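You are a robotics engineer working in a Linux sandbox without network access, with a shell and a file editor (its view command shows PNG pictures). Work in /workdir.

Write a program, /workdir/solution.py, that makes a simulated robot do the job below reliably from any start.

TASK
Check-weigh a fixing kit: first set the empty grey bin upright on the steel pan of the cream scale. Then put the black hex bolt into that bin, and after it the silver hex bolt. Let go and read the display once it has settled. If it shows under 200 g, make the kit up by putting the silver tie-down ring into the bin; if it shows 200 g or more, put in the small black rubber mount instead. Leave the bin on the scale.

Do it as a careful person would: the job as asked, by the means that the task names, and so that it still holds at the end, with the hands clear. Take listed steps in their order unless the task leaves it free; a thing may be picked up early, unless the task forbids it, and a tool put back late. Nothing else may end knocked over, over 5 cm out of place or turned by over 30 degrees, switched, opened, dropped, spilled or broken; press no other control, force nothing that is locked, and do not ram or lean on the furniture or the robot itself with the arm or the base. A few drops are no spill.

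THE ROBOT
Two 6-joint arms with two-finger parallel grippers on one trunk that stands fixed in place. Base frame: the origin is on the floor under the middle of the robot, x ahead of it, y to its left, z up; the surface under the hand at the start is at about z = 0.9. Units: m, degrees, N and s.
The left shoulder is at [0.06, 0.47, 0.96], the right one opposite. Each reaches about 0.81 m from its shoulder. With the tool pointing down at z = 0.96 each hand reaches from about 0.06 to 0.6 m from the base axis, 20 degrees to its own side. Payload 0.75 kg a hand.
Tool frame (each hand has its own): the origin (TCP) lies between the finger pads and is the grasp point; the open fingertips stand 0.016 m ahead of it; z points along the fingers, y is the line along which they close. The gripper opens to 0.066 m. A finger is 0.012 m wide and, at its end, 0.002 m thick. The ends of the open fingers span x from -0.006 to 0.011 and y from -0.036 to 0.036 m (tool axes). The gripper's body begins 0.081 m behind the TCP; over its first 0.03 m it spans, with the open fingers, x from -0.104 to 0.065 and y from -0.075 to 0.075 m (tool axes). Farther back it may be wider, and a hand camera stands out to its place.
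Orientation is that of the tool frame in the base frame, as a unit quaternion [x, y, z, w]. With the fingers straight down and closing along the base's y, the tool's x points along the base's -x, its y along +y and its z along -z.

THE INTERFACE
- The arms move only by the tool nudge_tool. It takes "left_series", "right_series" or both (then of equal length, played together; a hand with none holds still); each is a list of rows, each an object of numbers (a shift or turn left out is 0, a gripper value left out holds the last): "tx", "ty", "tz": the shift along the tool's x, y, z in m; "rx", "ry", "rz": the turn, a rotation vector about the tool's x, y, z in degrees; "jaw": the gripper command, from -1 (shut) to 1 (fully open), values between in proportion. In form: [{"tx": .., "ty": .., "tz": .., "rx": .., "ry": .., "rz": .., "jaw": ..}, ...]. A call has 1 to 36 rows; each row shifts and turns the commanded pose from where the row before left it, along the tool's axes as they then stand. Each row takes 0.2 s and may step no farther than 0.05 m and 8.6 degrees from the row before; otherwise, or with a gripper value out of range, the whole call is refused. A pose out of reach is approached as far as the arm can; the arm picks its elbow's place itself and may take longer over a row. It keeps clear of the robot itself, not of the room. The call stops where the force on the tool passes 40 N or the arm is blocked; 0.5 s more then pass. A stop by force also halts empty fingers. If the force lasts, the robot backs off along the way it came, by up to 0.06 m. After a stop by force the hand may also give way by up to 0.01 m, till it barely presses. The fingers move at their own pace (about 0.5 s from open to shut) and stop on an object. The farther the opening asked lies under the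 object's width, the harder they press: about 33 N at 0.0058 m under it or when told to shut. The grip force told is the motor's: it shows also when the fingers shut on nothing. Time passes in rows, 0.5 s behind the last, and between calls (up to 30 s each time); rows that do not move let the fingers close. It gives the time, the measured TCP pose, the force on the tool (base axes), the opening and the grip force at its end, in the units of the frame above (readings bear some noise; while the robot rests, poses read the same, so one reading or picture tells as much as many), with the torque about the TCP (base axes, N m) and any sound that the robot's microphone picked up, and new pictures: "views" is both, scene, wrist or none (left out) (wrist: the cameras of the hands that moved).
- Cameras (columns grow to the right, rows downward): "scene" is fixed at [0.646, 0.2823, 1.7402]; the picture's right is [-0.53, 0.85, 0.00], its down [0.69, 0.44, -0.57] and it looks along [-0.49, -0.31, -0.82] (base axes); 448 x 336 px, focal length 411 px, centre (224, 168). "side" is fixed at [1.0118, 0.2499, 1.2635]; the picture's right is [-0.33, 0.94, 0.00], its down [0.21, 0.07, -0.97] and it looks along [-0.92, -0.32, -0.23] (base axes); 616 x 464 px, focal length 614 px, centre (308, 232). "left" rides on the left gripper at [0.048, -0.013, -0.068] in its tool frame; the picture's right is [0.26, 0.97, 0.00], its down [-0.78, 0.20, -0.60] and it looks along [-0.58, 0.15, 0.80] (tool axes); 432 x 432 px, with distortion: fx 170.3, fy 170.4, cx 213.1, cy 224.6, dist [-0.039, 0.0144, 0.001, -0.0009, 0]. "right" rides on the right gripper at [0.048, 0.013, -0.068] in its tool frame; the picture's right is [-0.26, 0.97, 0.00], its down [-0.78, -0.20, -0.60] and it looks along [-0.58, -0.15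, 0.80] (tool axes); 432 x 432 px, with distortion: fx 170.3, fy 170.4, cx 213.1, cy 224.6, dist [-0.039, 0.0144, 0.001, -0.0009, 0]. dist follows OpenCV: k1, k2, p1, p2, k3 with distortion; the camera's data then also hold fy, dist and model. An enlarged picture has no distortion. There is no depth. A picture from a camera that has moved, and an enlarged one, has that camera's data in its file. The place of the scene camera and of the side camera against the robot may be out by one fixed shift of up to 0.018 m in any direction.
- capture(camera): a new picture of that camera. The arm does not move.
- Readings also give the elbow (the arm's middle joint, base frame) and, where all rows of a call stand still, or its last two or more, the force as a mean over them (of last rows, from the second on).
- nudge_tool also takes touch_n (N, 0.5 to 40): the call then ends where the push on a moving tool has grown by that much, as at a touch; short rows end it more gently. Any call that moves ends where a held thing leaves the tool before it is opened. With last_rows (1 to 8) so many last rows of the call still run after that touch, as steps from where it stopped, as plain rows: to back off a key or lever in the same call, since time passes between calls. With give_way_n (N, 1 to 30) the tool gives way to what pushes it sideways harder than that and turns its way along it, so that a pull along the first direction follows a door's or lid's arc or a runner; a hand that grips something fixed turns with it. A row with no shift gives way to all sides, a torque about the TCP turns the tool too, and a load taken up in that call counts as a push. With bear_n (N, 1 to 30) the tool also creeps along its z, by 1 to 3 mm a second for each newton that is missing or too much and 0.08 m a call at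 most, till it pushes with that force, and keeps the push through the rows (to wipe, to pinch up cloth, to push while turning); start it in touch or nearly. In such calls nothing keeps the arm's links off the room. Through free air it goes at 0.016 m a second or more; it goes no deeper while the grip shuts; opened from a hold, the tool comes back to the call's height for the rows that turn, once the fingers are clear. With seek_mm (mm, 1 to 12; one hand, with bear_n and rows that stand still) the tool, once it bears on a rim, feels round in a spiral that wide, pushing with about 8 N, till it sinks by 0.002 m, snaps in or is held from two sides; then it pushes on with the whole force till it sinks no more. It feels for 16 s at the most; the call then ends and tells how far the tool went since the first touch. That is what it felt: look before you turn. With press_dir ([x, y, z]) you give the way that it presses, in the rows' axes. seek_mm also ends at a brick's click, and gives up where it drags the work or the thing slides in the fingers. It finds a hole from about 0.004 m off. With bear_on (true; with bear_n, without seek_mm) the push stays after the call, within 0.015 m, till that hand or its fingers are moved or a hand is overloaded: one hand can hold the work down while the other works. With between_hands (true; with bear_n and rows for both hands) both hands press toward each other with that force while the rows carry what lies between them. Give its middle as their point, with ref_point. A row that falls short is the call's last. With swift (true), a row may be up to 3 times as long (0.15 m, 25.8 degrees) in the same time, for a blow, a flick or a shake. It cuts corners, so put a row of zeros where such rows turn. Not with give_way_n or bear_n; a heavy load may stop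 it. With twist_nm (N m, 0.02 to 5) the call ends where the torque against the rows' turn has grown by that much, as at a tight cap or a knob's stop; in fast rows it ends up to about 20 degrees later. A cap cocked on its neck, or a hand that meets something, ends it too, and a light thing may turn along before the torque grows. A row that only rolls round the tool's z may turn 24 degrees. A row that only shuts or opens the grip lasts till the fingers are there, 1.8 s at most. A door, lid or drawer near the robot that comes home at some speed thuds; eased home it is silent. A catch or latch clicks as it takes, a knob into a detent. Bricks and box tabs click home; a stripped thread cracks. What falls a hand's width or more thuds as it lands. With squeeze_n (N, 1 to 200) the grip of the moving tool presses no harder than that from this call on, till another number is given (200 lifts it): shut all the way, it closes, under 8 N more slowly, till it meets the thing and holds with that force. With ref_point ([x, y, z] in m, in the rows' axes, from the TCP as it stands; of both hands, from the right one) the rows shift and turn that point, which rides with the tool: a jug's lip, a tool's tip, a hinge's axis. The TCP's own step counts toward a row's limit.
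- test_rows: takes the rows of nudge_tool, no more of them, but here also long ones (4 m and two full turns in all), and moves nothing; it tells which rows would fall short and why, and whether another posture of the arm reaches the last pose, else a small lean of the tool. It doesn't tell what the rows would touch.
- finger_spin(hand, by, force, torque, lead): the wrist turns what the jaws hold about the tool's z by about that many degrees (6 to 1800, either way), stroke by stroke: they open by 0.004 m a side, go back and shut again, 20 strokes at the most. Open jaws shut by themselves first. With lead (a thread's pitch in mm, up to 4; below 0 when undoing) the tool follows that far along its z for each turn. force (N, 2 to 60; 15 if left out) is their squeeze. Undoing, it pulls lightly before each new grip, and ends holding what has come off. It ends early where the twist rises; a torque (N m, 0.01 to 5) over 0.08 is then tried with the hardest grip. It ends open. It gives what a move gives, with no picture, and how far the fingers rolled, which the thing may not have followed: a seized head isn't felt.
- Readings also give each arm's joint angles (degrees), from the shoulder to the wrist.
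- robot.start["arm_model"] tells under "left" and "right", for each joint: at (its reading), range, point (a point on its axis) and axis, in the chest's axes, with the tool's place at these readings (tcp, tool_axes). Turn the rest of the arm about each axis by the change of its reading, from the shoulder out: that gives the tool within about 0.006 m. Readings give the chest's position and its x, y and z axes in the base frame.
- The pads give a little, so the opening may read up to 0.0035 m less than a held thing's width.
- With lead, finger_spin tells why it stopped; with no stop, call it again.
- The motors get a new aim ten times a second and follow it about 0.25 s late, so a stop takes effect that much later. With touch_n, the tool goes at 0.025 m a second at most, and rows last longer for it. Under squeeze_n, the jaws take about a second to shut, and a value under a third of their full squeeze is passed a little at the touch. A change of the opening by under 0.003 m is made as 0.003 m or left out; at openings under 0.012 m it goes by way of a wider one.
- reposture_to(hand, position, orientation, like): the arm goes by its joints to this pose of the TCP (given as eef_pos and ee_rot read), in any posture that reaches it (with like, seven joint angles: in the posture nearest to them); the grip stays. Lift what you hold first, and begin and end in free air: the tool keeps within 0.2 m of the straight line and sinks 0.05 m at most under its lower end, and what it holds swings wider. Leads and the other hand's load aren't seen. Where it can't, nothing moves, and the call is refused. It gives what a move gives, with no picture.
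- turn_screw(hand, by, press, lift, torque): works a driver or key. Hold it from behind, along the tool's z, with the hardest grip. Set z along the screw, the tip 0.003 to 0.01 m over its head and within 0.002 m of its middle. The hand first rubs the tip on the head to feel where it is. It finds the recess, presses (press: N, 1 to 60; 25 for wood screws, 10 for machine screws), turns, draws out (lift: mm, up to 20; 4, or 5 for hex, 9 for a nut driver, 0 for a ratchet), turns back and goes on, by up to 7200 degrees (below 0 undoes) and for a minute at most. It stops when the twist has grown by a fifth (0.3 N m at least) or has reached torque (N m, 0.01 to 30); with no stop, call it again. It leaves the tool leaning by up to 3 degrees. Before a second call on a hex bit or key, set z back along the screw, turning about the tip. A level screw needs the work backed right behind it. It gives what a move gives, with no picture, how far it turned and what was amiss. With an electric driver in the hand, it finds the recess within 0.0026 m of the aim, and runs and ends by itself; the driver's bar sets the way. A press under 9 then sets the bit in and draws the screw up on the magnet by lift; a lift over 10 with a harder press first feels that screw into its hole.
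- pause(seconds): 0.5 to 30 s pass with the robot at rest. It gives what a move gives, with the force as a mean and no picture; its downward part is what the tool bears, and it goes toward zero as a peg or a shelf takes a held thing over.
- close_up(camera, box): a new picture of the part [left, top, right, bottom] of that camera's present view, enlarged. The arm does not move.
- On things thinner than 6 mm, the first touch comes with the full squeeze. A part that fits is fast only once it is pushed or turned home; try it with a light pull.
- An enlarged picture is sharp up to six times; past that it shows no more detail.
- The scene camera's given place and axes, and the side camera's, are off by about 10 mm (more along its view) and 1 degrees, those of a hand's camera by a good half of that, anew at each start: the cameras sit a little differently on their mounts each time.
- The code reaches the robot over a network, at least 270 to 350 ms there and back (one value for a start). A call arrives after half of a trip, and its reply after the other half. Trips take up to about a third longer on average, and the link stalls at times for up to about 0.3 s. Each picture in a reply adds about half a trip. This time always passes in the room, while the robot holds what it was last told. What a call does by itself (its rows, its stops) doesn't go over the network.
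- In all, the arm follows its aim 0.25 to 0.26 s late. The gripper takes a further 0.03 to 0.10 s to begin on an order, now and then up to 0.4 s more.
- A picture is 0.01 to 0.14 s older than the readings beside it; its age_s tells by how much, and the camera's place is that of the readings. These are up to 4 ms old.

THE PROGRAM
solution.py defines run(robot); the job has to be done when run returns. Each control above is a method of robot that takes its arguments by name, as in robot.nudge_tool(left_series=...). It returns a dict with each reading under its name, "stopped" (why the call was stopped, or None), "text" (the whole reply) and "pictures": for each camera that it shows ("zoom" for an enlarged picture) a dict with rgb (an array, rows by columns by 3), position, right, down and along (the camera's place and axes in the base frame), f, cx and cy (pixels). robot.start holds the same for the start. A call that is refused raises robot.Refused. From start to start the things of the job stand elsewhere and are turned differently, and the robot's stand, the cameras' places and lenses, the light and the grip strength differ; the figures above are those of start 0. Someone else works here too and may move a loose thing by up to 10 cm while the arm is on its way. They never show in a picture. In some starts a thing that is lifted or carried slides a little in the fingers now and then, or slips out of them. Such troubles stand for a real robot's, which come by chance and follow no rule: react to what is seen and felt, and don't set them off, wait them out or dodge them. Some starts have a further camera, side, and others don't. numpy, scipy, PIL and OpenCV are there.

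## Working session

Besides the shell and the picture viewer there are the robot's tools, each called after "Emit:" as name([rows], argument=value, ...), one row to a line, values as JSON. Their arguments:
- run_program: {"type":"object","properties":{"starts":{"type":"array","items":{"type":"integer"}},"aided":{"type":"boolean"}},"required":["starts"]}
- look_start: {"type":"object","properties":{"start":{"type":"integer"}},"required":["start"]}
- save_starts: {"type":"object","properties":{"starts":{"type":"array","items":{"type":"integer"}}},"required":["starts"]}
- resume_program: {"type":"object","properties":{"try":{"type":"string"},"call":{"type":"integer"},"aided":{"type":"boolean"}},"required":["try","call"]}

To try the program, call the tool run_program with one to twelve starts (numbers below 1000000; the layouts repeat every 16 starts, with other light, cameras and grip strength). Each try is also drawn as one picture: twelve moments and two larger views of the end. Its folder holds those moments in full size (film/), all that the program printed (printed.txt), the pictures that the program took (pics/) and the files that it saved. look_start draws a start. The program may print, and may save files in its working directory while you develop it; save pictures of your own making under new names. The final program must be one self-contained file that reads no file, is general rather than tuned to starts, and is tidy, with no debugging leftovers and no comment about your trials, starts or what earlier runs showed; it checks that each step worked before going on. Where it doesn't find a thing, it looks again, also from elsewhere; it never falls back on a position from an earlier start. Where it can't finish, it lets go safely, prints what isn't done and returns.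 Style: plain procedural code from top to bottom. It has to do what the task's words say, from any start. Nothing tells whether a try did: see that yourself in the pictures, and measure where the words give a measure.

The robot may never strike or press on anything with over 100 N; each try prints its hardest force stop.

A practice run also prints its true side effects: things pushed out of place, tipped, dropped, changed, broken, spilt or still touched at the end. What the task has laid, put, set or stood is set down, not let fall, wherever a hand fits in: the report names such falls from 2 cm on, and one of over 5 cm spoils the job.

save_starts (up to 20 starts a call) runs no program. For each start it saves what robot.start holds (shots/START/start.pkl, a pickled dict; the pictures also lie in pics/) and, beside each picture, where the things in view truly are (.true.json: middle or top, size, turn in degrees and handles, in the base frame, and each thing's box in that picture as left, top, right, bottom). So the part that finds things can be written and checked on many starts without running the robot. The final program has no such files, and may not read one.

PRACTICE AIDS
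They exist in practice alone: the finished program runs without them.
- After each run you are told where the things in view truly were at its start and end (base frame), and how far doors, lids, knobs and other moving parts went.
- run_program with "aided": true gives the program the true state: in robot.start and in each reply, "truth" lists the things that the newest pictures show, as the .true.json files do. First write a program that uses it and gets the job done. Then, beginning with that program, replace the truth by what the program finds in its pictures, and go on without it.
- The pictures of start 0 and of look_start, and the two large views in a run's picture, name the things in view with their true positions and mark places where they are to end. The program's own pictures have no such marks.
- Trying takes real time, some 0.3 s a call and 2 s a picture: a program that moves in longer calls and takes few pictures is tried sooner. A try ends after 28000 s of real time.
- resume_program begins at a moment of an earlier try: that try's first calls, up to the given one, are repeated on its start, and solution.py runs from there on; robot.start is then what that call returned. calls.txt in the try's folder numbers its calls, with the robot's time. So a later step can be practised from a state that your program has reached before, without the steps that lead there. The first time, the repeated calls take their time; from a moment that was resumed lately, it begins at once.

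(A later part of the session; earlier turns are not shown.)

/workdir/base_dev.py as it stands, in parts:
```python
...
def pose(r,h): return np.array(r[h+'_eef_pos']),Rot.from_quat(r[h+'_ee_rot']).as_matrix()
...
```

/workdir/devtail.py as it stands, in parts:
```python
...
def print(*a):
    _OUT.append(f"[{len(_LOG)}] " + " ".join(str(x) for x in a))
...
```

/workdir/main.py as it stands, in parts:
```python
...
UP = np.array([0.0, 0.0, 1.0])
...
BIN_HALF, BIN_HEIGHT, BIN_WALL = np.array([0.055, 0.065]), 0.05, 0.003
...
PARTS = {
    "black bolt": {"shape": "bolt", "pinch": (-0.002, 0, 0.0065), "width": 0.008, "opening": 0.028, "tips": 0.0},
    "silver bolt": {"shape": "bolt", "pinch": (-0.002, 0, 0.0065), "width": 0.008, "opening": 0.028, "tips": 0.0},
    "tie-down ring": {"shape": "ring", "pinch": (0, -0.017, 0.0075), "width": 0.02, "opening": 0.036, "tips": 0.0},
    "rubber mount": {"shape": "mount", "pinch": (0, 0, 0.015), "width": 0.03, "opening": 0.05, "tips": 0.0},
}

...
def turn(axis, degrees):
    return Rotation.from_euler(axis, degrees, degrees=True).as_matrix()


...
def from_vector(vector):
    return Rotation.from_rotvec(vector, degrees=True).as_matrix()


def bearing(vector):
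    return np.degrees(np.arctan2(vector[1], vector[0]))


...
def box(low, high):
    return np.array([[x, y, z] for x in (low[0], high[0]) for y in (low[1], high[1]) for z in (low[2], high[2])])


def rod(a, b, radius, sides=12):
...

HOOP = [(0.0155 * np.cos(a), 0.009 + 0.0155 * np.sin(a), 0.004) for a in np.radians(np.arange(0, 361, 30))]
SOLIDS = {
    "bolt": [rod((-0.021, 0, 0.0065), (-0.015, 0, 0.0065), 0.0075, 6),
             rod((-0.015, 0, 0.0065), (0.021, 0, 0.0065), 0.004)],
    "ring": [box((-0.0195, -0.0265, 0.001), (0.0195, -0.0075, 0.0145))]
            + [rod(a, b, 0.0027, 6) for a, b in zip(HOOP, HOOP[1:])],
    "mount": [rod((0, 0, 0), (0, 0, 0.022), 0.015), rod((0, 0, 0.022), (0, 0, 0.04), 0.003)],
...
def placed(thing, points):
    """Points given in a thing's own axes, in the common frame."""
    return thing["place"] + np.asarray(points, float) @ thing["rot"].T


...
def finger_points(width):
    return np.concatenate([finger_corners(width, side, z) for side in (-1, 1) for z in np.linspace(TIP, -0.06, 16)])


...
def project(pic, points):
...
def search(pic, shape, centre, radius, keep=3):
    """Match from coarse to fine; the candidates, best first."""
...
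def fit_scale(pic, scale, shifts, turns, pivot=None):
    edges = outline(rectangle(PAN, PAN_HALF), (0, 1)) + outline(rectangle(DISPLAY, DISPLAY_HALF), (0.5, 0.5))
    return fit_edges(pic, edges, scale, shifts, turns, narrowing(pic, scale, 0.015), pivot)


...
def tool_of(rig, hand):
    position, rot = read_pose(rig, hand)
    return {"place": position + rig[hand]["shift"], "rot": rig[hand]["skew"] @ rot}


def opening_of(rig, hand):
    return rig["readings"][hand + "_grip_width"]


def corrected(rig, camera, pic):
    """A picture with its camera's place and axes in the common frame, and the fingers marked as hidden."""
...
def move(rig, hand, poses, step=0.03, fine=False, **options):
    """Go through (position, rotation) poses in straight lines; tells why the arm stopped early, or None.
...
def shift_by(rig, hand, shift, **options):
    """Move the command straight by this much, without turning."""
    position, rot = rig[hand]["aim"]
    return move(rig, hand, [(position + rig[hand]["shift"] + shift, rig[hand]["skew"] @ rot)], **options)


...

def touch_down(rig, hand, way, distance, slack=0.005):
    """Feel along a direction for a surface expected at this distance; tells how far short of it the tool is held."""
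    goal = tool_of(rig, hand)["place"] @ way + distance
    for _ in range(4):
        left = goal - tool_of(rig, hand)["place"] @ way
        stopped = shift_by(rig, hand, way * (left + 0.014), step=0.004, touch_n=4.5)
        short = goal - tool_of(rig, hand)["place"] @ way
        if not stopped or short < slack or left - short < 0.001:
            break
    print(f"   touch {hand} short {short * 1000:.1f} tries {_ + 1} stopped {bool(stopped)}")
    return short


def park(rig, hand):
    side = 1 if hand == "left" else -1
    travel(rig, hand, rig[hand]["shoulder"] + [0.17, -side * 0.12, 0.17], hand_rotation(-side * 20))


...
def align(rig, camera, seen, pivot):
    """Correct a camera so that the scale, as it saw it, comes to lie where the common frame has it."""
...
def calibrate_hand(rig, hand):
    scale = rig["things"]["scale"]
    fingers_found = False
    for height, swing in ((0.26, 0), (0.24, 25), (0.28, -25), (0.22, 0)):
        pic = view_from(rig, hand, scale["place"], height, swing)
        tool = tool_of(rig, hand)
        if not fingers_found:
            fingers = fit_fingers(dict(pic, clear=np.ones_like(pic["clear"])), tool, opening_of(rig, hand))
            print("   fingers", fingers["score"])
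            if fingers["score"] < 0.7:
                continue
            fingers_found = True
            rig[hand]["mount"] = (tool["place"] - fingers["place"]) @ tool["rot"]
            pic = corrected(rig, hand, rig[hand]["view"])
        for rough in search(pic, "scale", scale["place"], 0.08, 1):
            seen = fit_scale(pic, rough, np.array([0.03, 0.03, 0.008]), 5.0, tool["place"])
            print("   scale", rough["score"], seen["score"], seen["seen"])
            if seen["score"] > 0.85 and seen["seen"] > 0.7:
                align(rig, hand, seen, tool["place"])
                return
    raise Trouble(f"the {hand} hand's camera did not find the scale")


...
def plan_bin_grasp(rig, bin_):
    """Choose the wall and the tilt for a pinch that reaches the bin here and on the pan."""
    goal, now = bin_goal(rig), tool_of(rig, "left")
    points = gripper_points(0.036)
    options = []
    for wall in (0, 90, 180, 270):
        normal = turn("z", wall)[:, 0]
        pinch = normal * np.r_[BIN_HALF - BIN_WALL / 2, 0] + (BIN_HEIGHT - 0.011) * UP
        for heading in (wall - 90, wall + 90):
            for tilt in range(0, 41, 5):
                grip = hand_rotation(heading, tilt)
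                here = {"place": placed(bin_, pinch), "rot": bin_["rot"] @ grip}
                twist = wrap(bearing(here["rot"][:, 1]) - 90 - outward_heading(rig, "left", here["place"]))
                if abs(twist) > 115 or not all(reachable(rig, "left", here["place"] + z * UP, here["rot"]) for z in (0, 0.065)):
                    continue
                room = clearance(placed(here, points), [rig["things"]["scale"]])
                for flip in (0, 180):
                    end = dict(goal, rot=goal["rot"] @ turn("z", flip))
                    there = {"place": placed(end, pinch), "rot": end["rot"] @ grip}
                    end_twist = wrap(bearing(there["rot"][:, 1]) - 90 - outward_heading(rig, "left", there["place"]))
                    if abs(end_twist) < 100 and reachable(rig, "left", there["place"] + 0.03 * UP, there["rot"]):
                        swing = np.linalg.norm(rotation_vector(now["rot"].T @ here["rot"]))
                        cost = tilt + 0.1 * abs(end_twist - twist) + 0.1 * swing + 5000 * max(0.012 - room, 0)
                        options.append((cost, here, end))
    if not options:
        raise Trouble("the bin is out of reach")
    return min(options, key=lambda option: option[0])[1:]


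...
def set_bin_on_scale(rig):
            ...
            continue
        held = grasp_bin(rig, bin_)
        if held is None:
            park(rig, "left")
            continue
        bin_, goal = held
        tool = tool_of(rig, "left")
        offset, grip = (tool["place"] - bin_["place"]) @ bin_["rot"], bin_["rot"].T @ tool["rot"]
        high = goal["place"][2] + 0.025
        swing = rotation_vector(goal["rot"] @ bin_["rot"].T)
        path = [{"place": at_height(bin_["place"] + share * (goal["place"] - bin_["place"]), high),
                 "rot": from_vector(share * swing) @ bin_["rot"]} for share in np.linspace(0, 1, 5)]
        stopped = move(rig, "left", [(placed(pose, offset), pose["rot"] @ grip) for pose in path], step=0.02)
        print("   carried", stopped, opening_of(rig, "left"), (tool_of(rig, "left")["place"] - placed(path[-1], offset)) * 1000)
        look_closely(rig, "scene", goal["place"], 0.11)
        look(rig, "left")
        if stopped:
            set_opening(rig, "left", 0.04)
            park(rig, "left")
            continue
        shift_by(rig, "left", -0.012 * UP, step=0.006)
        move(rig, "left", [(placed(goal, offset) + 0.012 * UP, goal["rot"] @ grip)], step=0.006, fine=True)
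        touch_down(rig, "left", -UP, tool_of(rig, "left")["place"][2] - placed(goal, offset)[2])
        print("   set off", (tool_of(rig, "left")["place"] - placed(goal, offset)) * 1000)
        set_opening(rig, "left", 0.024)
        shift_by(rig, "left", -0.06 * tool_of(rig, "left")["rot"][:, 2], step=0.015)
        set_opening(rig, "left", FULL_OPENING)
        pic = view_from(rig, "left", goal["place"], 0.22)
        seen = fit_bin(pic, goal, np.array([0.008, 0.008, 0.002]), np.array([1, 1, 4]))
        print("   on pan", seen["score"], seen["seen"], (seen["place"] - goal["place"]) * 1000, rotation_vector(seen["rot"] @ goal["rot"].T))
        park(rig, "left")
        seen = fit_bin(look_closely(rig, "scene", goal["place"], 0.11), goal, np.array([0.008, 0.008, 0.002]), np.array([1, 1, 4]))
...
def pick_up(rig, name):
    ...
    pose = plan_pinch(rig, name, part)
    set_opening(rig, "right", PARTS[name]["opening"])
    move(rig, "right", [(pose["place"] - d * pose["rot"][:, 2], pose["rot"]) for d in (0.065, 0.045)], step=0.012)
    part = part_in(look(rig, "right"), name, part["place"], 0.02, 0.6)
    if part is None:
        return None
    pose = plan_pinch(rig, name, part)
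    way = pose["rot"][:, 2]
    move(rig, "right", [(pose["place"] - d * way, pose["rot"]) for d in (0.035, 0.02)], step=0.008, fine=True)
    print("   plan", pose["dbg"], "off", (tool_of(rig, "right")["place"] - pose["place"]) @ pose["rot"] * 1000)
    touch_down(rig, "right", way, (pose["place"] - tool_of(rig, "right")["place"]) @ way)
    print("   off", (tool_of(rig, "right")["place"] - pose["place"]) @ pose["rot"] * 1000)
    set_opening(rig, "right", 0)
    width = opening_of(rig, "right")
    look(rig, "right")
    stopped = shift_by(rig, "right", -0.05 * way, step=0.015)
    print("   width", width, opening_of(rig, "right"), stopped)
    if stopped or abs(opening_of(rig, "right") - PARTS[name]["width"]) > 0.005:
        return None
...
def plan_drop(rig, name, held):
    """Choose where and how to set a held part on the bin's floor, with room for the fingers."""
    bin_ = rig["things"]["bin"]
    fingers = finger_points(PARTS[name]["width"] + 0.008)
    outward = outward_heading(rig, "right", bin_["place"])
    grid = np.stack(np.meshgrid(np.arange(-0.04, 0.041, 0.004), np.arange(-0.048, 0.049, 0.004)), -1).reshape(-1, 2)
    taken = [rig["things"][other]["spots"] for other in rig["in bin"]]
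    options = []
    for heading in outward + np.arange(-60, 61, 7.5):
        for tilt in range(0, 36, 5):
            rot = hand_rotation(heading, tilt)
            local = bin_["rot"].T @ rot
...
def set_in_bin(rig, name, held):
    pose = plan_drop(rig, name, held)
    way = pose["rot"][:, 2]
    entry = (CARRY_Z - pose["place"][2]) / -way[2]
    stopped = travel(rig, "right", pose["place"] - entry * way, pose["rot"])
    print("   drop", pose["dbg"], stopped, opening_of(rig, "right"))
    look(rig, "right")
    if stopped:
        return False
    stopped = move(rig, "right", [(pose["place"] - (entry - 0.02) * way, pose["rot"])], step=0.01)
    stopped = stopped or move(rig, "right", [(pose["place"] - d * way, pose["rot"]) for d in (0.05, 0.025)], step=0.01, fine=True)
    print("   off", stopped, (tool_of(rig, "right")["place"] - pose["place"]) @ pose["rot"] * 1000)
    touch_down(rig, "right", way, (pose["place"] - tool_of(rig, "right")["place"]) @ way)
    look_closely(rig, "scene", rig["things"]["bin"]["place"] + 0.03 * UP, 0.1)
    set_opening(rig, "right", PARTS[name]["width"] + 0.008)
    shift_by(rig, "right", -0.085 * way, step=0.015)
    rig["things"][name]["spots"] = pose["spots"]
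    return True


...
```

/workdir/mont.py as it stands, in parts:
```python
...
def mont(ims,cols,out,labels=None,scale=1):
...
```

```bash
cd /workdir && ls runs runs/006_start5 && cat runs/006_start5/out.txt
```

```text
runs:
002_start0
003_start0
004_start8
005_start0
005_start1
005_start5
005_start7
006_start5

runs/006_start5:
calls.txt
film
film.png
log.pkl
out.txt
pics
printed.txt
solution.py
[4]    scene: shift [1.9 0.6 9.4] skew [-0.   0.1 -0. ] mount [0. 0. 0.] 1.00 1.00
[6]    fingers 0.7714285714285715
[6]    scale 0.7897162 0.9747474747474747 0.9611650485436893
[6]    right: shift [  0.2 -19.   -5.9] skew [-3.4 -1.4  2.1] mount [-4.2 -1.8  1.7] 0.97 0.96
[9]    fingers 0.9714285714285714
[9]    scale 0.75596803 0.5436893203883495 1.0
[11]    scale 0.66835624 0.4521276595744681 0.912621359223301
[13]    scale 0.8090627 1.0 1.0
[13]    left: shift [-11.8 -20.3  -1.7] skew [-3.8  4.5  2.1] mount [-5.8  5.4 -2.1] 1.00 1.00
[14]    bin fits [(0.91, 0.73, 1.0), (0.67, 0.58, 1.0), (0.44, 0.38, 1.0), (0.42, 0.38, 1.0), (0.4, 0.24, 1.0)]
[17]    bin fits [(0.88, 0.91, 1.0)]
[19]    near bin 0.8581560283687943 0.6077586206896551 [-4.8 -1.3 -1.2] [ 1.2  1.4 -1.2]
[22]    grasp off [-0.8 -2.2  0.5] None
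[23]    bin grip 0.0023 22.0
[24]    carried None 0.0023 [-1.6  2.1  0.6]
[30]    touch left short 0.9 tries 2 stopped True
[30]    set off [-0.7 -0.1  0.9]
[35]    on pan 0.7045454545454546 0.9482758620689655 [1.1 0.4 2.8] [ 1.5 -1.7  2.7]
[37]    on pan 0.7051282051282052 1.0 [-3.7  5.1 -5.9] [1.2 2.1 1.5]
[42] black bolt
[43]    black bolt? [ 468.9 -294.6] 38 score 0.89 shade 0.38
[43]    silver bolt? [ 468.9 -294.6] 38 score 0.89 shade 0.38
[43]    silver bolt? [ 304.7 -344.8] -58 score 0.88 shade 1.00
[43]    tie-down ring? [ 327.9 -179.1] 64 score 0.84 shade 0.00
[43]    rubber mount? [ 353.4 -281.1] -10 score 0.94 shade 0.00
[46]    black bolt? [ 474.2 -296.8] 38 score 0.85 shade 0.40
[49]    black bolt? [ 474.2 -297.6] 36 score 0.84 shade 0.41
[50]    plan (11, 15, 0, 38) off [ -0.1   0.7 -19.4]
[51]    touch right short -2.2 tries 1 stopped True
[51]    off [-0.4  0.1  2.2]
[54]    width 0.0129 0.0129 None
[55]    drop (46, 20, array([-20., -28.]), 10) None 0.0129
[58]    off None [ -0.5  -0.6 -25.2]
[60]    touch right short 17.2 tries 2 stopped True
[68] silver bolt
[69]    silver bolt? [ 304.7 -344.8] -56 score 0.88 shade 1.00
[69]    tie-down ring? [ 327.9 -179.1] 64 score 0.84 shade 0.00
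[69]    rubber mount? [ 353.4 -281.8] -10 score 0.94 shade 0.00
[72]    silver bolt? [ 299.4 -340.3] -58 score 0.79 shade 0.77
[75]    silver bolt? [ 298.7 -338.8] -58 score 0.78 shade 0.79
[76]    plan (90, 15, 0, 23) off [ -0.6   0.3 -20. ]
[77]    touch right short -6.5 tries 1 stopped True
[77]    off [-0.2  1.   6.5]
[80]    width 0.0137 0.0137 None
[83]    silver bolt? [ 297.2 -337.3] -58 score 0.88 shade 0.98
[83]    tie-down ring? [ 327.9 -179.1] 64 score 0.84 shade 0.00
[83]    rubber mount? [ 353.4 -281.8] -10 score 0.94 shade 0.00
[86]    silver bolt? [ 291.2 -332.1] -60 score 0.80 shade 0.78
[89]    silver bolt? [ 291.2 -332.1] -60 score 0.78 shade 0.80
[90]    plan (94, 15, 0, 28) off [  0.2   0.7 -19.9]
[91]    touch right short -6.3 tries 1 stopped True
[91]    off [0.2 1.4 6.3]
[94]    width 0.0137 0.0137 None
[97]    silver bolt? [ 290.4 -329.8] -62 score 0.89 shade 0.99
[97]    tie-down ring? [ 327.9 -179.1] 64 score 0.84 shade 0.00
[97]    rubber mount? [ 353.4 -281.8] -10 score 0.94 shade 0.00
[100]    silver bolt? [ 285.2 -325.3] -64 score 0.80 shade 0.78
[103]    silver bolt? [ 284.4 -323.8] -64 score 0.79 shade 0.80
[104]    plan (100, 15, 0, 27) off [ -0.1   0.6 -20.1]
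[105]    touch right short -6.2 tries 1 stopped True
[105]    off [-0.5  0.8  6.2]
[108]    width 0.0137 0.0137 None
[111]    silver bolt? [ 285.2 -321.6] -62 score 0.88 shade 1.00
[111]    tie-down ring? [ 327.9 -179.1] 64 score 0.84 shade 0.00
[111]    rubber mount? [ 353.4 -281.1] -10 score 0.94 shade 0.00
[114]    silver bolt? [ 279.9 -317.1] -64 score 0.80 shade 0.80
[117]    silver bolt? [ 279.2 -315.6] -64 score 0.79 shade 0.81
[118]    plan (102, 15, 0, 29) off [  1.    0.1 -19.5]
[119]    touch right short -5.8 tries 1 stopped True
[119]    off [1.7 0.4 5.8]
[122]    width 0.0137 0.0137 None
[125]    silver bolt? [ 279.2 -312.6] -62 score 0.89 shade 1.03
[125]    tie-down ring? [ 327.9 -179.1] 64 score 0.84 shade 0.00
[125]    rubber mount? [ 353.4 -281.1] -10 score 0.94 shade 0.00
[128]    silver bolt? [ 273.9 -308.1] -64 score 0.79 shade 0.77
[131]    silver bolt? [ 273.2 -306.6] -64 score 0.79 shade 0.79
[132]    plan (105, 15, 0, 33) off [  0.2  -0.7 -19.6]
[133]    touch right short -6.0 tries 1 stopped True
[133]    off [-0.1  2.2  6. ]
[136]    width 0.0137 0.0137 None
[138] Not done: the silver bolt could not be put into the bin
```

```bash
cd /workdir && cat runs/006_start5/calls.txt | sed -n 40,85p; ls runs/006_start5/pics; cat mont.py; cat runs/006_start5/printed.txt | head -30
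```

```text
40 70.1 s capture
41 70.7 s close_up
42 74.3 s nudge_tool
43 74.6 s close_up
44 77.8 s nudge_tool
45 80.9 s nudge_tool
46 81.2 s capture
47 82.9 s nudge_tool
48 84.5 s nudge_tool
49 84.8 s capture
50 86.9 s nudge_tool
51 89.4 s nudge_tool
52 90.7 s nudge_tool
53 91.0 s capture
54 92.8 s nudge_tool
55 96.6 s nudge_tool
56 97.0 s capture
57 98.4 s nudge_tool
58 100.2 s nudge_tool
59 101.7 s nudge_tool
60 102.9 s nudge_tool
61 103.2 s close_up
62 104.9 s nudge_tool
63 107.0 s nudge_tool
64 108.5 s nudge_tool
65 110.3 s nudge_tool
66 110.7 s capture
67 111.2 s close_up
68 115.0 s nudge_tool
69 115.4 s close_up
70 118.0 s nudge_tool
71 121.9 s nudge_tool
72 122.3 s capture
73 124.0 s nudge_tool
74 125.7 s nudge_tool
75 126.1 s capture
76 128.3 s nudge_tool
77 131.0 s nudge_tool
78 132.3 s nudge_tool
79 132.6 s capture
80 134.5 s nudge_tool
81 135.9 s nudge_tool
82 140.0 s nudge_tool
83 140.3 s close_up
84 143.0 s nudge_tool
85 146.9 s nudge_tool
000_left.json
000_left.png
000_right.json
000_right.png
000_scene.json
000_scene.png
000_side.json
000_side.png
004_scene.json
004_scene.png
005_zoom.json
005_zoom.png
007_right.json
007_right.png
012_left.json
012_left.png
014_left.json
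014_left.png
017_left.json
017_left.png
018_scene.json
018_scene.png
021_left.json
021_left.png
024_left.json
024_left.png
032_zoom.json
032_zoom.png
033_left.json
033_left.png
044_left.json
044_left.png
047_zoom.json
047_zoom.png
051_right.json
051_right.png
052_zoom.json
052_zoom.png
054_zoom.json
054_zoom.png
058_right.json
058_right.png
062_right.json
062_right.png
067_right.json
067_right.png
071_right.json
071_right.png
077_zoom.json
077_zoom.png
083_right.json
083_right.png
084_zoom.json
084_zoom.png
087_zoom.json
087_zoom.png
091_right.json
091_right.png
094_right.json
094_right.png
099_right.json
099_right.png
104_zoom.json
104_zoom.png
108_right.json
108_right.png
111_right.json
111_right.png
116_right.json
116_right.png
121_zoom.json
121_zoom.png
124_right.json
124_right.png
128_right.json
128_right.png
132_right.json
132_right.png
137_zoom.json
137_zoom.png
141_right.json
141_right.png
144_right.json
144_right.png
148_right.json
148_right.png
153_zoom.json
153_zoom.png
157_right.json
157_right.png
160_right.json
160_right.png
165_right.json
165_right.png
import sys,cv2,numpy as np
def mont(ims,cols,out,labels=None,scale=1):
    ims=[cv2.resize(i,None,fx=scale,fy=scale,interpolation=cv2.INTER_CUBIC if scale>1 else cv2.INTER_AREA) if scale!=1 else i.copy() for i in ims]
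    h=max(i.shape[0] for i in ims);w=max(i.shape[1] for i in ims)
    rows=(len(ims)+cols-1)//cols
    M=np.zeros((rows*h,cols*w,3),np.uint8)
    for k,i in enumerate(ims):
        if i.ndim==2: i=cv2.cvtColor(i,cv2.COLOR_GRAY2BGR)
        if labels: cv2.putText(i,str(labels[k]),(3,14),0,0.5,(0,255,255),1)
        M[k//cols*h:k//cols*h+i.shape[0],k%cols*w:k%cols*w+i.shape[1]]=i
    cv2.imwrite(out,M)
if __name__=='__main__':
    out,cols,scale=sys.argv[1],int(sys.argv[2]),float(sys.argv[3])
    fs=sys.argv[4:]
    mont([cv2.imread(f) for f in fs],cols,out,[f[-28:] for f in fs],scale)
[138] Not done: the silver bolt could not be put into the bin
```

View /workdir/runs/006_start5/film.png

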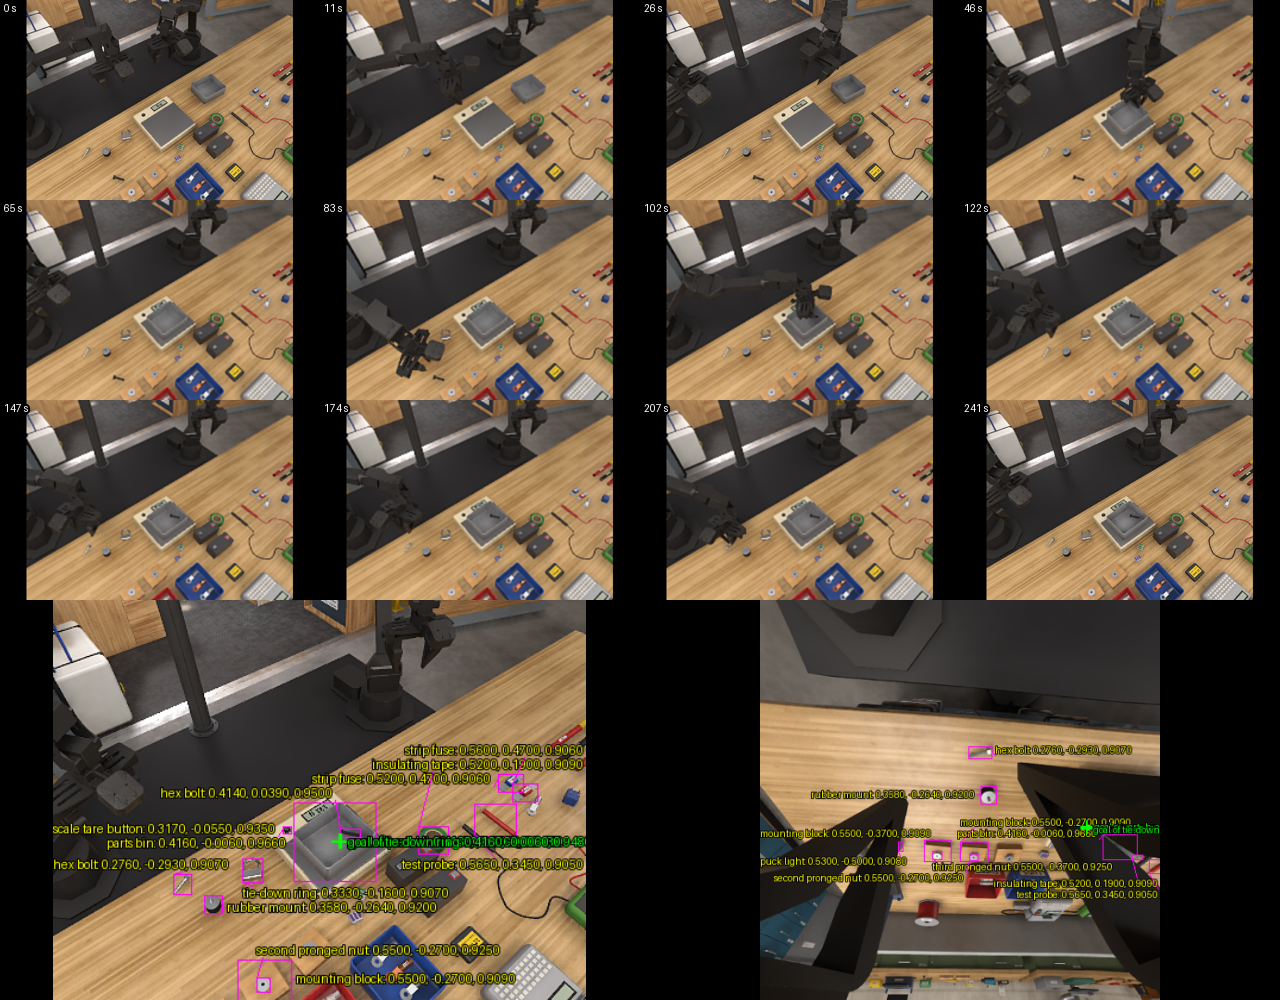

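```bash
cd /workdir && P=runs/006_start5/pics; python3 mont.py tmp/m.png 3 1 $P/062_right.png $P/067_right.png $P/071_right.png $P/077_zoom.png $P/094_right.png $P/099_right.png $P/052_zoom.png $P/084_zoom.png $P/087_zoom.png
```

```text
(no output)
```

View /workdir/tmp/m.png

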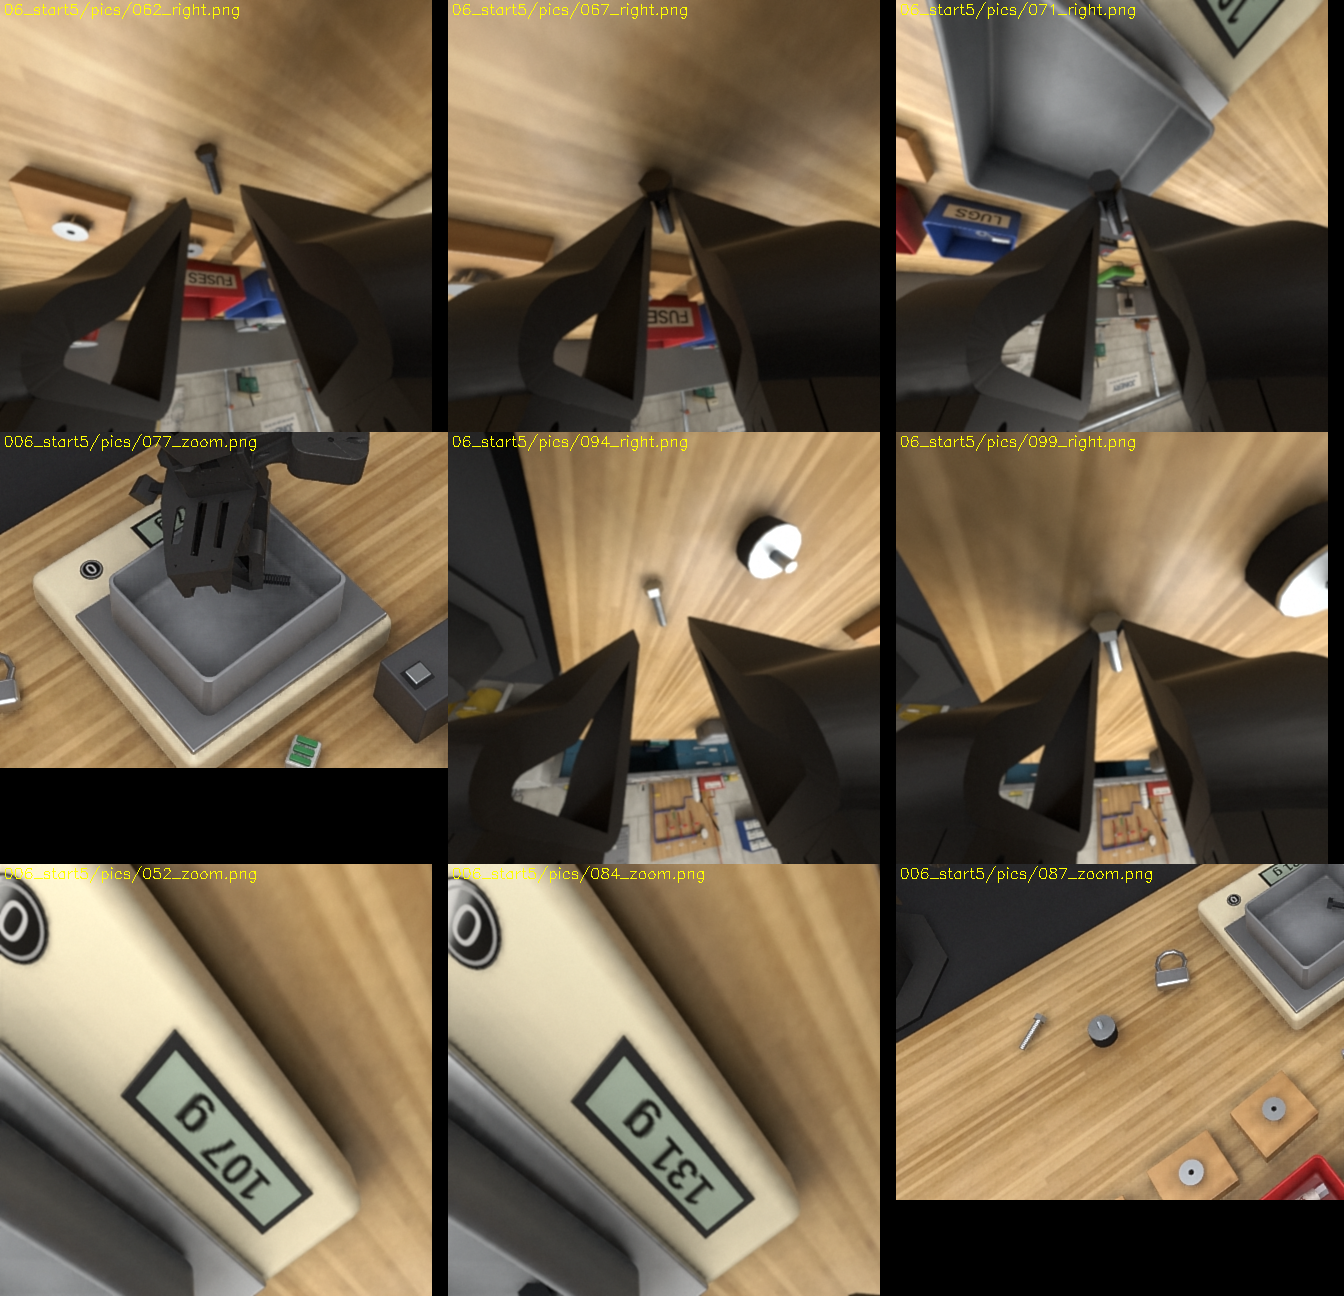

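```bash
cd /workdir && cat > ana.py <<'EOF'
import pickle, sys, numpy as np, cv2, importlib
import main as M
from mont import mont
np.set_printoptions(precision=1, suppress=True, linewidth=200)
def load(d):
    L=pickle.load(open(d+'/log.pkl','rb'))
    return L['start'],L['log']
def pic_at(log,i,raw=False):
    """i = 1-based call number"""
    e=log[i-1]; cam=e['args']['camera']
    p=list(e['reply']['pictures'].values())[0]
    p=dict(p,rgb=cv2.imdecode(p['rgb'],1))
    return p if raw else M.corrected(e['rig'],cam,p)
def bgr(p): return np.ascontiguousarray(p['rgb'][...,::-1])
def draw(im,pic,thing,col=(0,255,0),k=1):
    for s in M.SOLIDS[thing['shape']]:
        uv=M.project(pic,M.placed(thing,s))
        cv2.polylines(im,[cv2.convexHull((((uv+0.5)*k-0.5)*16).astype(np.int32))],True,col,1,cv2.LINE_AA,4)
def dots(im,pic,pts,col=(0,255,0),k=1):
    for u in M.project(pic,pts):
        if np.abs(u).max()<3000: cv2.circle(im,tuple((((u+0.5)*k-0.5)*16).astype(int)),16,col,-1,cv2.LINE_AA,4)
EOF
cat > a1.py <<'EOF'
from ana import *
st,log=load('runs/006_start5')
for i in (43,46,49,53,56,61,66,69,72,75,79,83):
    e=log[i-1]
    print(i,e['call'],e['args'].get('camera'))
    for t in e['reply'].get('truth',[]):
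        if t['name'] in('hex bolt','parts bin') or (i==43 and 'scale' in t['name']): print('   ',t['name'],np.array(t.get('centre',t.get('top')))*1000,np.array(t.get('size',0))*1000,t.get('yaw'),t.get('tilt'))
    r=e['rig']['readings']; print('    read',np.array(r['right_eef_pos'])*1000, 'tool',M.tool_of(e['rig'],'right')['place']*1000)
print(log[42]['rig']['things'])
for i in range(55,63):
    e=log[i-1]; r=e['reply']
    if 'right_eef_pos' in r: print(i,np.array(r['right_eef_pos'])*1000,r['right_ft_force'],r['stopped'],len(e['args'].get('right_series',[])))
EOF
python3 a1.py
```

```text
43 close_up scene
    parts bin [416.  -6. 966.] [110. 130.  50.] -178.0 0
    parts scale pan [415.   0. 941.] [170. 130.] -90.0 None
    hex bolt [ 474. -279.  907.] [42. 15. 13.] 38.0 0
    hex bolt [ 306. -327.  907.] [42. 15. 13.] -59.0 0
    scale tare button [317. -55. 935.] 0 None None
    read [ 233.8 -329.1 1134.4] tool [ 234.  -348.1 1128.5]
46 capture right
    parts bin [416.  -6. 966.] [110. 130.  50.] -178.0 0
    hex bolt [ 474. -279.  907.] [42. 15. 13.] 38.0 0
    hex bolt [ 306. -327.  907.] [42. 15. 13.] -59.0 0
    parts bin [ 680. -220.  925.] [110. 130.  50.] -90.0 0
    read [ 448.  -292.7 1009.8] tool [ 448.2 -311.7 1003.9]
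49 capture right
    parts bin [416.  -6. 966.] [110. 130.  50.] -178.0 0
    hex bolt [ 474. -279.  907.] [42. 15. 13.] 38.0 0
    hex bolt [ 306. -327.  907.] [42. 15. 13.] -59.0 0
    parts bin [ 680. -220.  925.] [110. 130.  50.] -90.0 0
    read [ 462.5 -288.   969.8] tool [ 462.7 -307.   963.9]
53 capture right
    parts bin [416.  -6. 966.] [110. 130.  50.] -178.0 0
    hex bolt [ 474. -277.  907.] [42. 15. 13.] 34.0 3
    hex bolt [ 306. -327.  907.] [42. 15. 13.] -59.0 0
    parts bin [ 680. -220.  925.] [110. 130.  50.] -90.0 0
    read [ 470.9 -280.9  920.7] tool [ 471.1 -299.9  914.8]
56 capture right
    parts bin [416.  -6. 966.] [110. 130.  50.] -178.0 0
    hex bolt [ 410.    9. 1031.] [42. 15. 13.] 42.0 7
    hex bolt [ 306. -327.  907.] [42. 15. 13.] -59.0 0
    read [ 405.     4.5 1044.1] tool [ 405.2  -14.5 1038.2]
61 close_up scene
    parts bin [416.  -6. 966.] [110. 130.  50.] -178.0 0
    hex bolt [419.  24. 970.] [42. 15. 13.] 43.0 7
    hex bolt [ 306. -327.  907.] [42. 15. 13.] -59.0 0
    read [414.5  19.4 983.3] tool [414.7   0.4 977.4]
66 capture right
    parts bin [416.  -6. 966.] [110. 130.  50.] -178.0 0
    hex bolt [414.  39. 950.] [42. 15. 13.] 44.0 119
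    hex bolt [ 306. -327.  907.] [42. 15. 13.] -59.0 0
    read [ 302.7    0.9 1086.5] tool [ 302.9  -18.1 1080.6]
69 close_up scene
    parts bin [416.  -6. 966.] [110. 130.  50.] -178.0 0
    hex bolt [414.  39. 950.] [42. 15. 13.] 44.0 119
    hex bolt [ 306. -327.  907.] [42. 15. 13.] -59.0 0
    read [ 232.4 -328.9 1138.9] tool [ 232.6 -347.9 1133. ]
72 capture right
    parts bin [416.  -6. 966.] [110. 130.  50.] -178.0 0
    hex bolt [414.  39. 950.] [42. 15. 13.] 44.0 119
    hex bolt [ 306. -327.  907.] [42. 15. 13.] -59.0 0
    read [ 290.2 -301.8 1013.5] tool [ 290.4 -320.8 1007.6]
75 capture right
    parts bin [416.  -6. 966.] [110. 130.  50.] -178.0 0
    hex bolt [414.  39. 950.] [42. 15. 13.] 44.0 119
    hex bolt [ 306. -327.  907.] [42. 15. 13.] -59.0 0
    read [ 291.7 -305.4  974.7] tool [ 291.9 -324.4  968.8]
79 capture right
    parts bin [416.  -6. 966.] [110. 130.  50.] -178.0 0
    hex bolt [414.  39. 950.] [42. 15. 13.] 44.0 119
    hex bolt [ 306. -329.  907.] [42. 15. 13.] -62.0 0
    read [ 296.7 -318.5  916.7] tool [ 296.9 -337.5  910.8]
83 close_up scene
    parts bin [416.  -6. 966.] [110. 130.  50.] -178.0 0
    hex bolt [414.  39. 950.] [42. 15. 13.] 44.0 119
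    hex bolt [ 299. -320.  907.] [42. 15. 13.] -61.0 0
    read [ 232.  -331.4 1131.8] tool [ 232.2 -350.4 1125.9]
{'scale': {'shape': 'scale', 'place': array([ 0.4, -0. ,  0.9]), 'score': np.float64(1.0), 'rot': array([[ 1., -0.,  0.],
       [ 0.,  1.,  0.],
       [ 0.,  0.,  1.]]), 'seen': np.float64(1.0)}, 'bin': {'shape': 'bin', 'place': array([ 0.4, -0. ,  0.9]), 'score': np.float64(0.7051282051282052), 'rot': array([[-1.,  0.,  0.],
       [-0., -1., -0.],
       [-0.,  0.,  1.]]), 'seen': np.float64(1.0)}}
55 [ 405.     4.5 1044.1] [-15.2, -21.4, -9.5] None 14
57 [ 409.6   11.5 1029.4] [1.3, 2.0, 6.5] None 2
58 [414.5  19.3 991.8] [0.2, 0.3, 5.1] None 5
59 [415.   20.1 983.8] [3.7, 4.8, -0.7] stopped in row 3 (right hand): the force on the tool changed by as much as was asked; the commanded pose now lies on the row's line, as far along as the tool got 10
60 [414.5  19.4 983.3] [-5.3, -7.4, -4.5] stopped in row 1 (right hand): the force on the tool changed by as much as was asked; the commanded pose now lies on the row's line, as far along as the tool got 8
62 [414.2  18.9 983.4] [-9.5, -12.2, -6.1] None 1
```

```bash
cd /workdir && cat > a2.py <<'EOF'
from ana import *
st,log=load('runs/006_start5')
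ims=[]
for i,pl,yaw in ((46,(474.2,-296.8),38),(49,(474.2,-297.6),36),(53,(474.2,-297.6),36),(72,(299.4,-340.3),-58),(75,(298.7,-338.8),-58),(79,(298.7,-338.8),-58)):
    p=pic_at(log,i); rig=log[i-1]['rig']
    k=4
    im=cv2.resize(bgr(p),None,fx=k,fy=k,interpolation=cv2.INTER_CUBIC)
    im=np.clip(255*(im/255.)**0.6,0,255).astype(np.uint8)
    th={'shape':'bolt','place':np.r_[np.array(pl)/1000,0.9],'rot':M.turn('z',yaw)}
    draw(im,p,th,k=k)
    dots(im,p,M.placed(M.tool_of(rig,'right'),M.finger_points(M.opening_of(rig,'right'))),(0,0,255),k)
    ims.append(im[120*k:250*k,160*k:270*k])
mont(ims,3,'tmp/m.png')
print(log[42]['rig']['things']['scale']['place']*1000)
EOF
python3 a2.py
```

```text
[381.7 -21.3 900. ]
```

View /workdir/tmp/m.png

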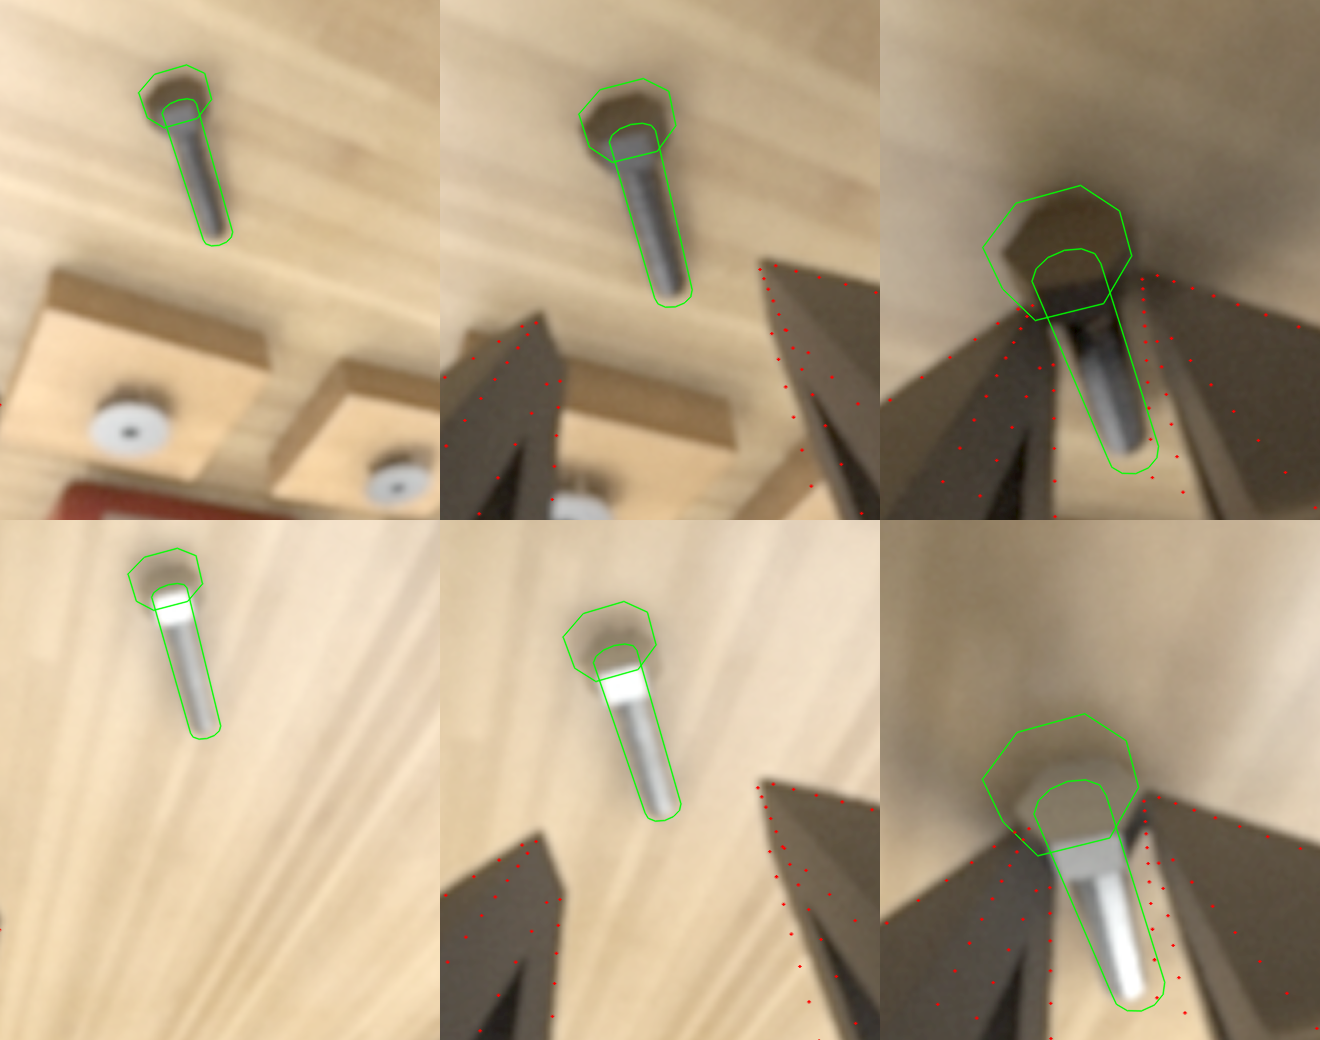

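```bash
cd /workdir && cat > a3.py <<'EOF'
from ana import *
st,log=load('runs/006_start5')
ims=[]
for i in (9,11,13):
    rig=log[i-1]['rig']; rig['left']['mount']=np.array([-5.8,5.4,-2.1])/1000
    p=pic_at(log,i); scale=rig['things']['scale']; tool=M.tool_of(rig,'left')
    im=bgr(p)
    for rough in M.search(p,'scale',scale['place'],0.08,1):
        seen=M.fit_scale(p,rough,np.array([0.03,0.03,0.008]),5.0,tool['place'])
        draw(im,p,rough,(0,0,255)); draw(im,p,seen)
        print(rough['place']*1000,M.bearing(rough['rot'][:,0]),seen['score'])
    ims.append(im)
mont(ims,3,'tmp/m.png')
EOF
python3 a3.py
```

```text
[419.7   8.7 900. ] -4.0 0.5436893203883495
[425.7   2.7 900. ] -4.0 0.4521276595744681
[409.7  12.7 900. ] -2.0 1.0
```

View /workdir/tmp/m.png

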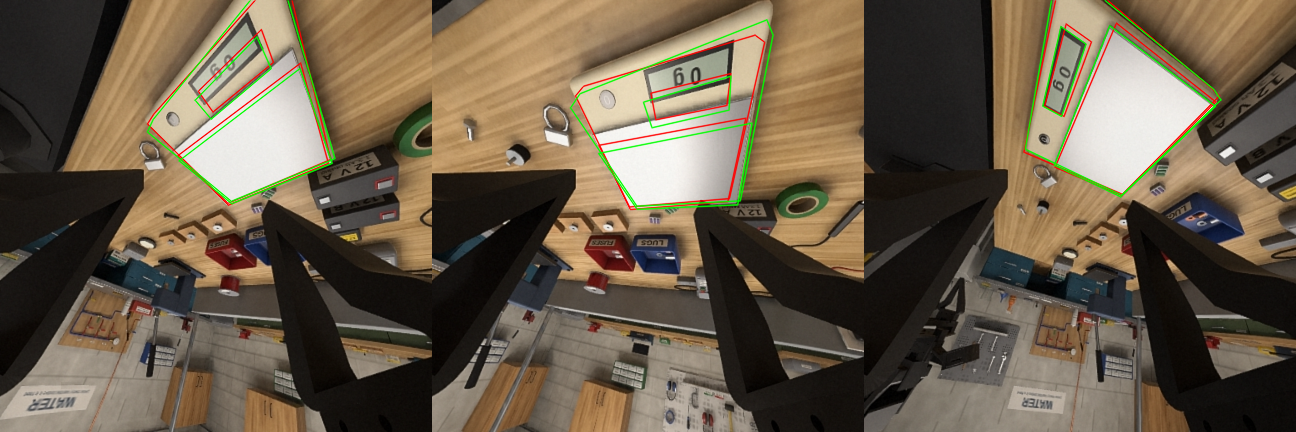

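```bash
cd /workdir && cp main.py tmp/main_v1.py && python3 - <<'EOF'
s=open('main.py').read()
def rep(a,b,n=1):
    global s
    assert s.count(a)>=1,a
    s=s.replace(a,b)
rep('''    "black bolt": {"shape": "bolt", "pinch": (-0.002, 0, 0.0065), "width": 0.008, "opening": 0.028, "tips": 0.0},
    "silver bolt": {"shape": "bolt", "pinch": (-0.002, 0, 0.0065), "width": 0.008, "opening": 0.028, "tips": 0.0},
    "tie-down ring": {"shape": "ring", "pinch": (0, -0.017, 0.0075), "width": 0.02, "opening": 0.036, "tips": 0.0},
    "rubber mount": {"shape": "mount", "pinch": (0, 0, 0.015), "width": 0.03, "opening": 0.05, "tips": 0.0},
''','''    "black bolt": {"shape": "bolt", "pinch": (0, 0, 0.0065), "width": 0.013, "opening": 0.034, "tips": 0.0},
    "silver bolt": {"shape": "bolt", "pinch": (0, 0, 0.0065), "width": 0.013, "opening": 0.034, "tips": 0.0},
    "tie-down ring": {"shape": "ring", "pinch": (-0.015, 0, 0.0075), "width": 0.038, "opening": 0.058, "tips": 0.0},
    "rubber mount": {"shape": "mount", "pinch": (0, 0, 0.015), "width": 0.029, "opening": 0.05, "tips": 0.0},
''')
rep("HOOP = [(0.0155 * np.cos(a), 0.009 + 0.0155 * np.sin(a), 0.004)","HOOP = [(0.009 + 0.0155 * np.cos(a), 0.0155 * np.sin(a), 0.004)")
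rep("box((-0.0195, -0.0265, 0.001), (0.0195, -0.0075, 0.0145))","box((-0.0265, -0.0195, 0.001), (-0.0075, 0.0195, 0.0145))")
rep('''rod((-0.021, 0, 0.0065), (-0.015, 0, 0.0065), 0.0075, 6),
             rod((-0.015, 0, 0.0065)''','''rod((-0.021, 0, 0.0065), (-0.014, 0, 0.0065), 0.0075, 6),
             rod((-0.014, 0, 0.0065)''')
a=s.index('def touch_down'); b=s.index('def park')
s=s[:a]+'''def touch_down(rig, hand, way, goal):
    """Go on along a direction in small steps till the tool meets a surface; tells how far short of goal that is.

    The tool must have been moving this way, so that the force it starts with is the joints' friction.
    """
    free = np.inf
    trace = []
    for _ in range(20):
        push = -way @ rig["readings"][hand + "_ft_force"]
        free = min(free, push)
        short = (goal - tool_of(rig, hand)["place"]) @ way
        trace.append(f"{short * 1000:.1f}/{push:.1f}")
        if push > free + 6 or short < -0.016 or shift_by(rig, hand, 0.003 * way):
            break
    print(f"   touch {hand}", *trace)
    return short


'''+s[b:]
rep('''            seen = fit_scale(pic, rough, np.array([0.03, 0.03, 0.008]), 5.0, tool["place"])
            print("   scale", rough["score"], seen["score"], seen["seen"])
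            if seen["score"] > 0.85 and seen["seen"] > 0.7:
                align(rig, hand, seen, tool["place"])
                return
''','''            ray = rough["place"] - pic["position"]
            for tip in (from_vector([x, y, 0]) for x in (0, -5, 5) for y in (0, -5, 5)):
                guess = dict(rough, place=pic["position"] + ray * ray[2] / (ray @ tip[:, 2]), rot=tip @ rough["rot"])
                seen = fit_scale(pic, guess, np.array([0.03, 0.03, 0.008]), 5.0, tool["place"])
                print("   scale", round(rough["score"], 2), round(seen["score"], 2), round(seen["seen"], 2))
                if seen["score"] > 0.88 and seen["seen"] > 0.7:
                    align(rig, hand, seen, tool["place"])
                    return
''')
rep('''        shift_by(rig, "left", -0.012 * UP, step=0.006)
        move(rig, "left", [(placed(goal, offset) + 0.012 * UP, goal["rot"] @ grip)], step=0.006, fine=True)
        touch_down(rig, "left", -UP, tool_of(rig, "left")["place"][2] - placed(goal, offset)[2])
''','''        shift_by(rig, "left", -0.014 * UP, step=0.006)
        move(rig, "left", [(placed(goal, offset) + 0.008 * UP, goal["rot"] @ grip)], step=0.006, fine=True)
        touch_down(rig, "left", -UP, placed(goal, offset))
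''')
rep('high = goal["place"][2] + 0.025','high = goal["place"][2] + 0.03')
rep("(BIN_HEIGHT - 0.011) * UP","(BIN_HEIGHT - 0.014) * UP")
rep('''for d in (0.035, 0.02)], step=0.008, fine=True)''','''for d in (0.03, 0.008)], step=0.008, fine=True)''')
rep('''touch_down(rig, "right", way, (pose["place"] - tool_of(rig, "right")["place"]) @ way)''','''touch_down(rig, "right", way, pose["place"])''')
rep('''for d in (0.05, 0.025)], step=0.01, fine=True)''','''for d in (0.05, 0.008)], step=0.01, fine=True)''')
rep('PARTS[name]["width"] + 0.008','PARTS[name]["width"] + 0.014')
open('main.py','w').write(s)
EOF
cat main.py devtail.py > solution.py; python3 -c "import solution"
```

```text
(no output)
```

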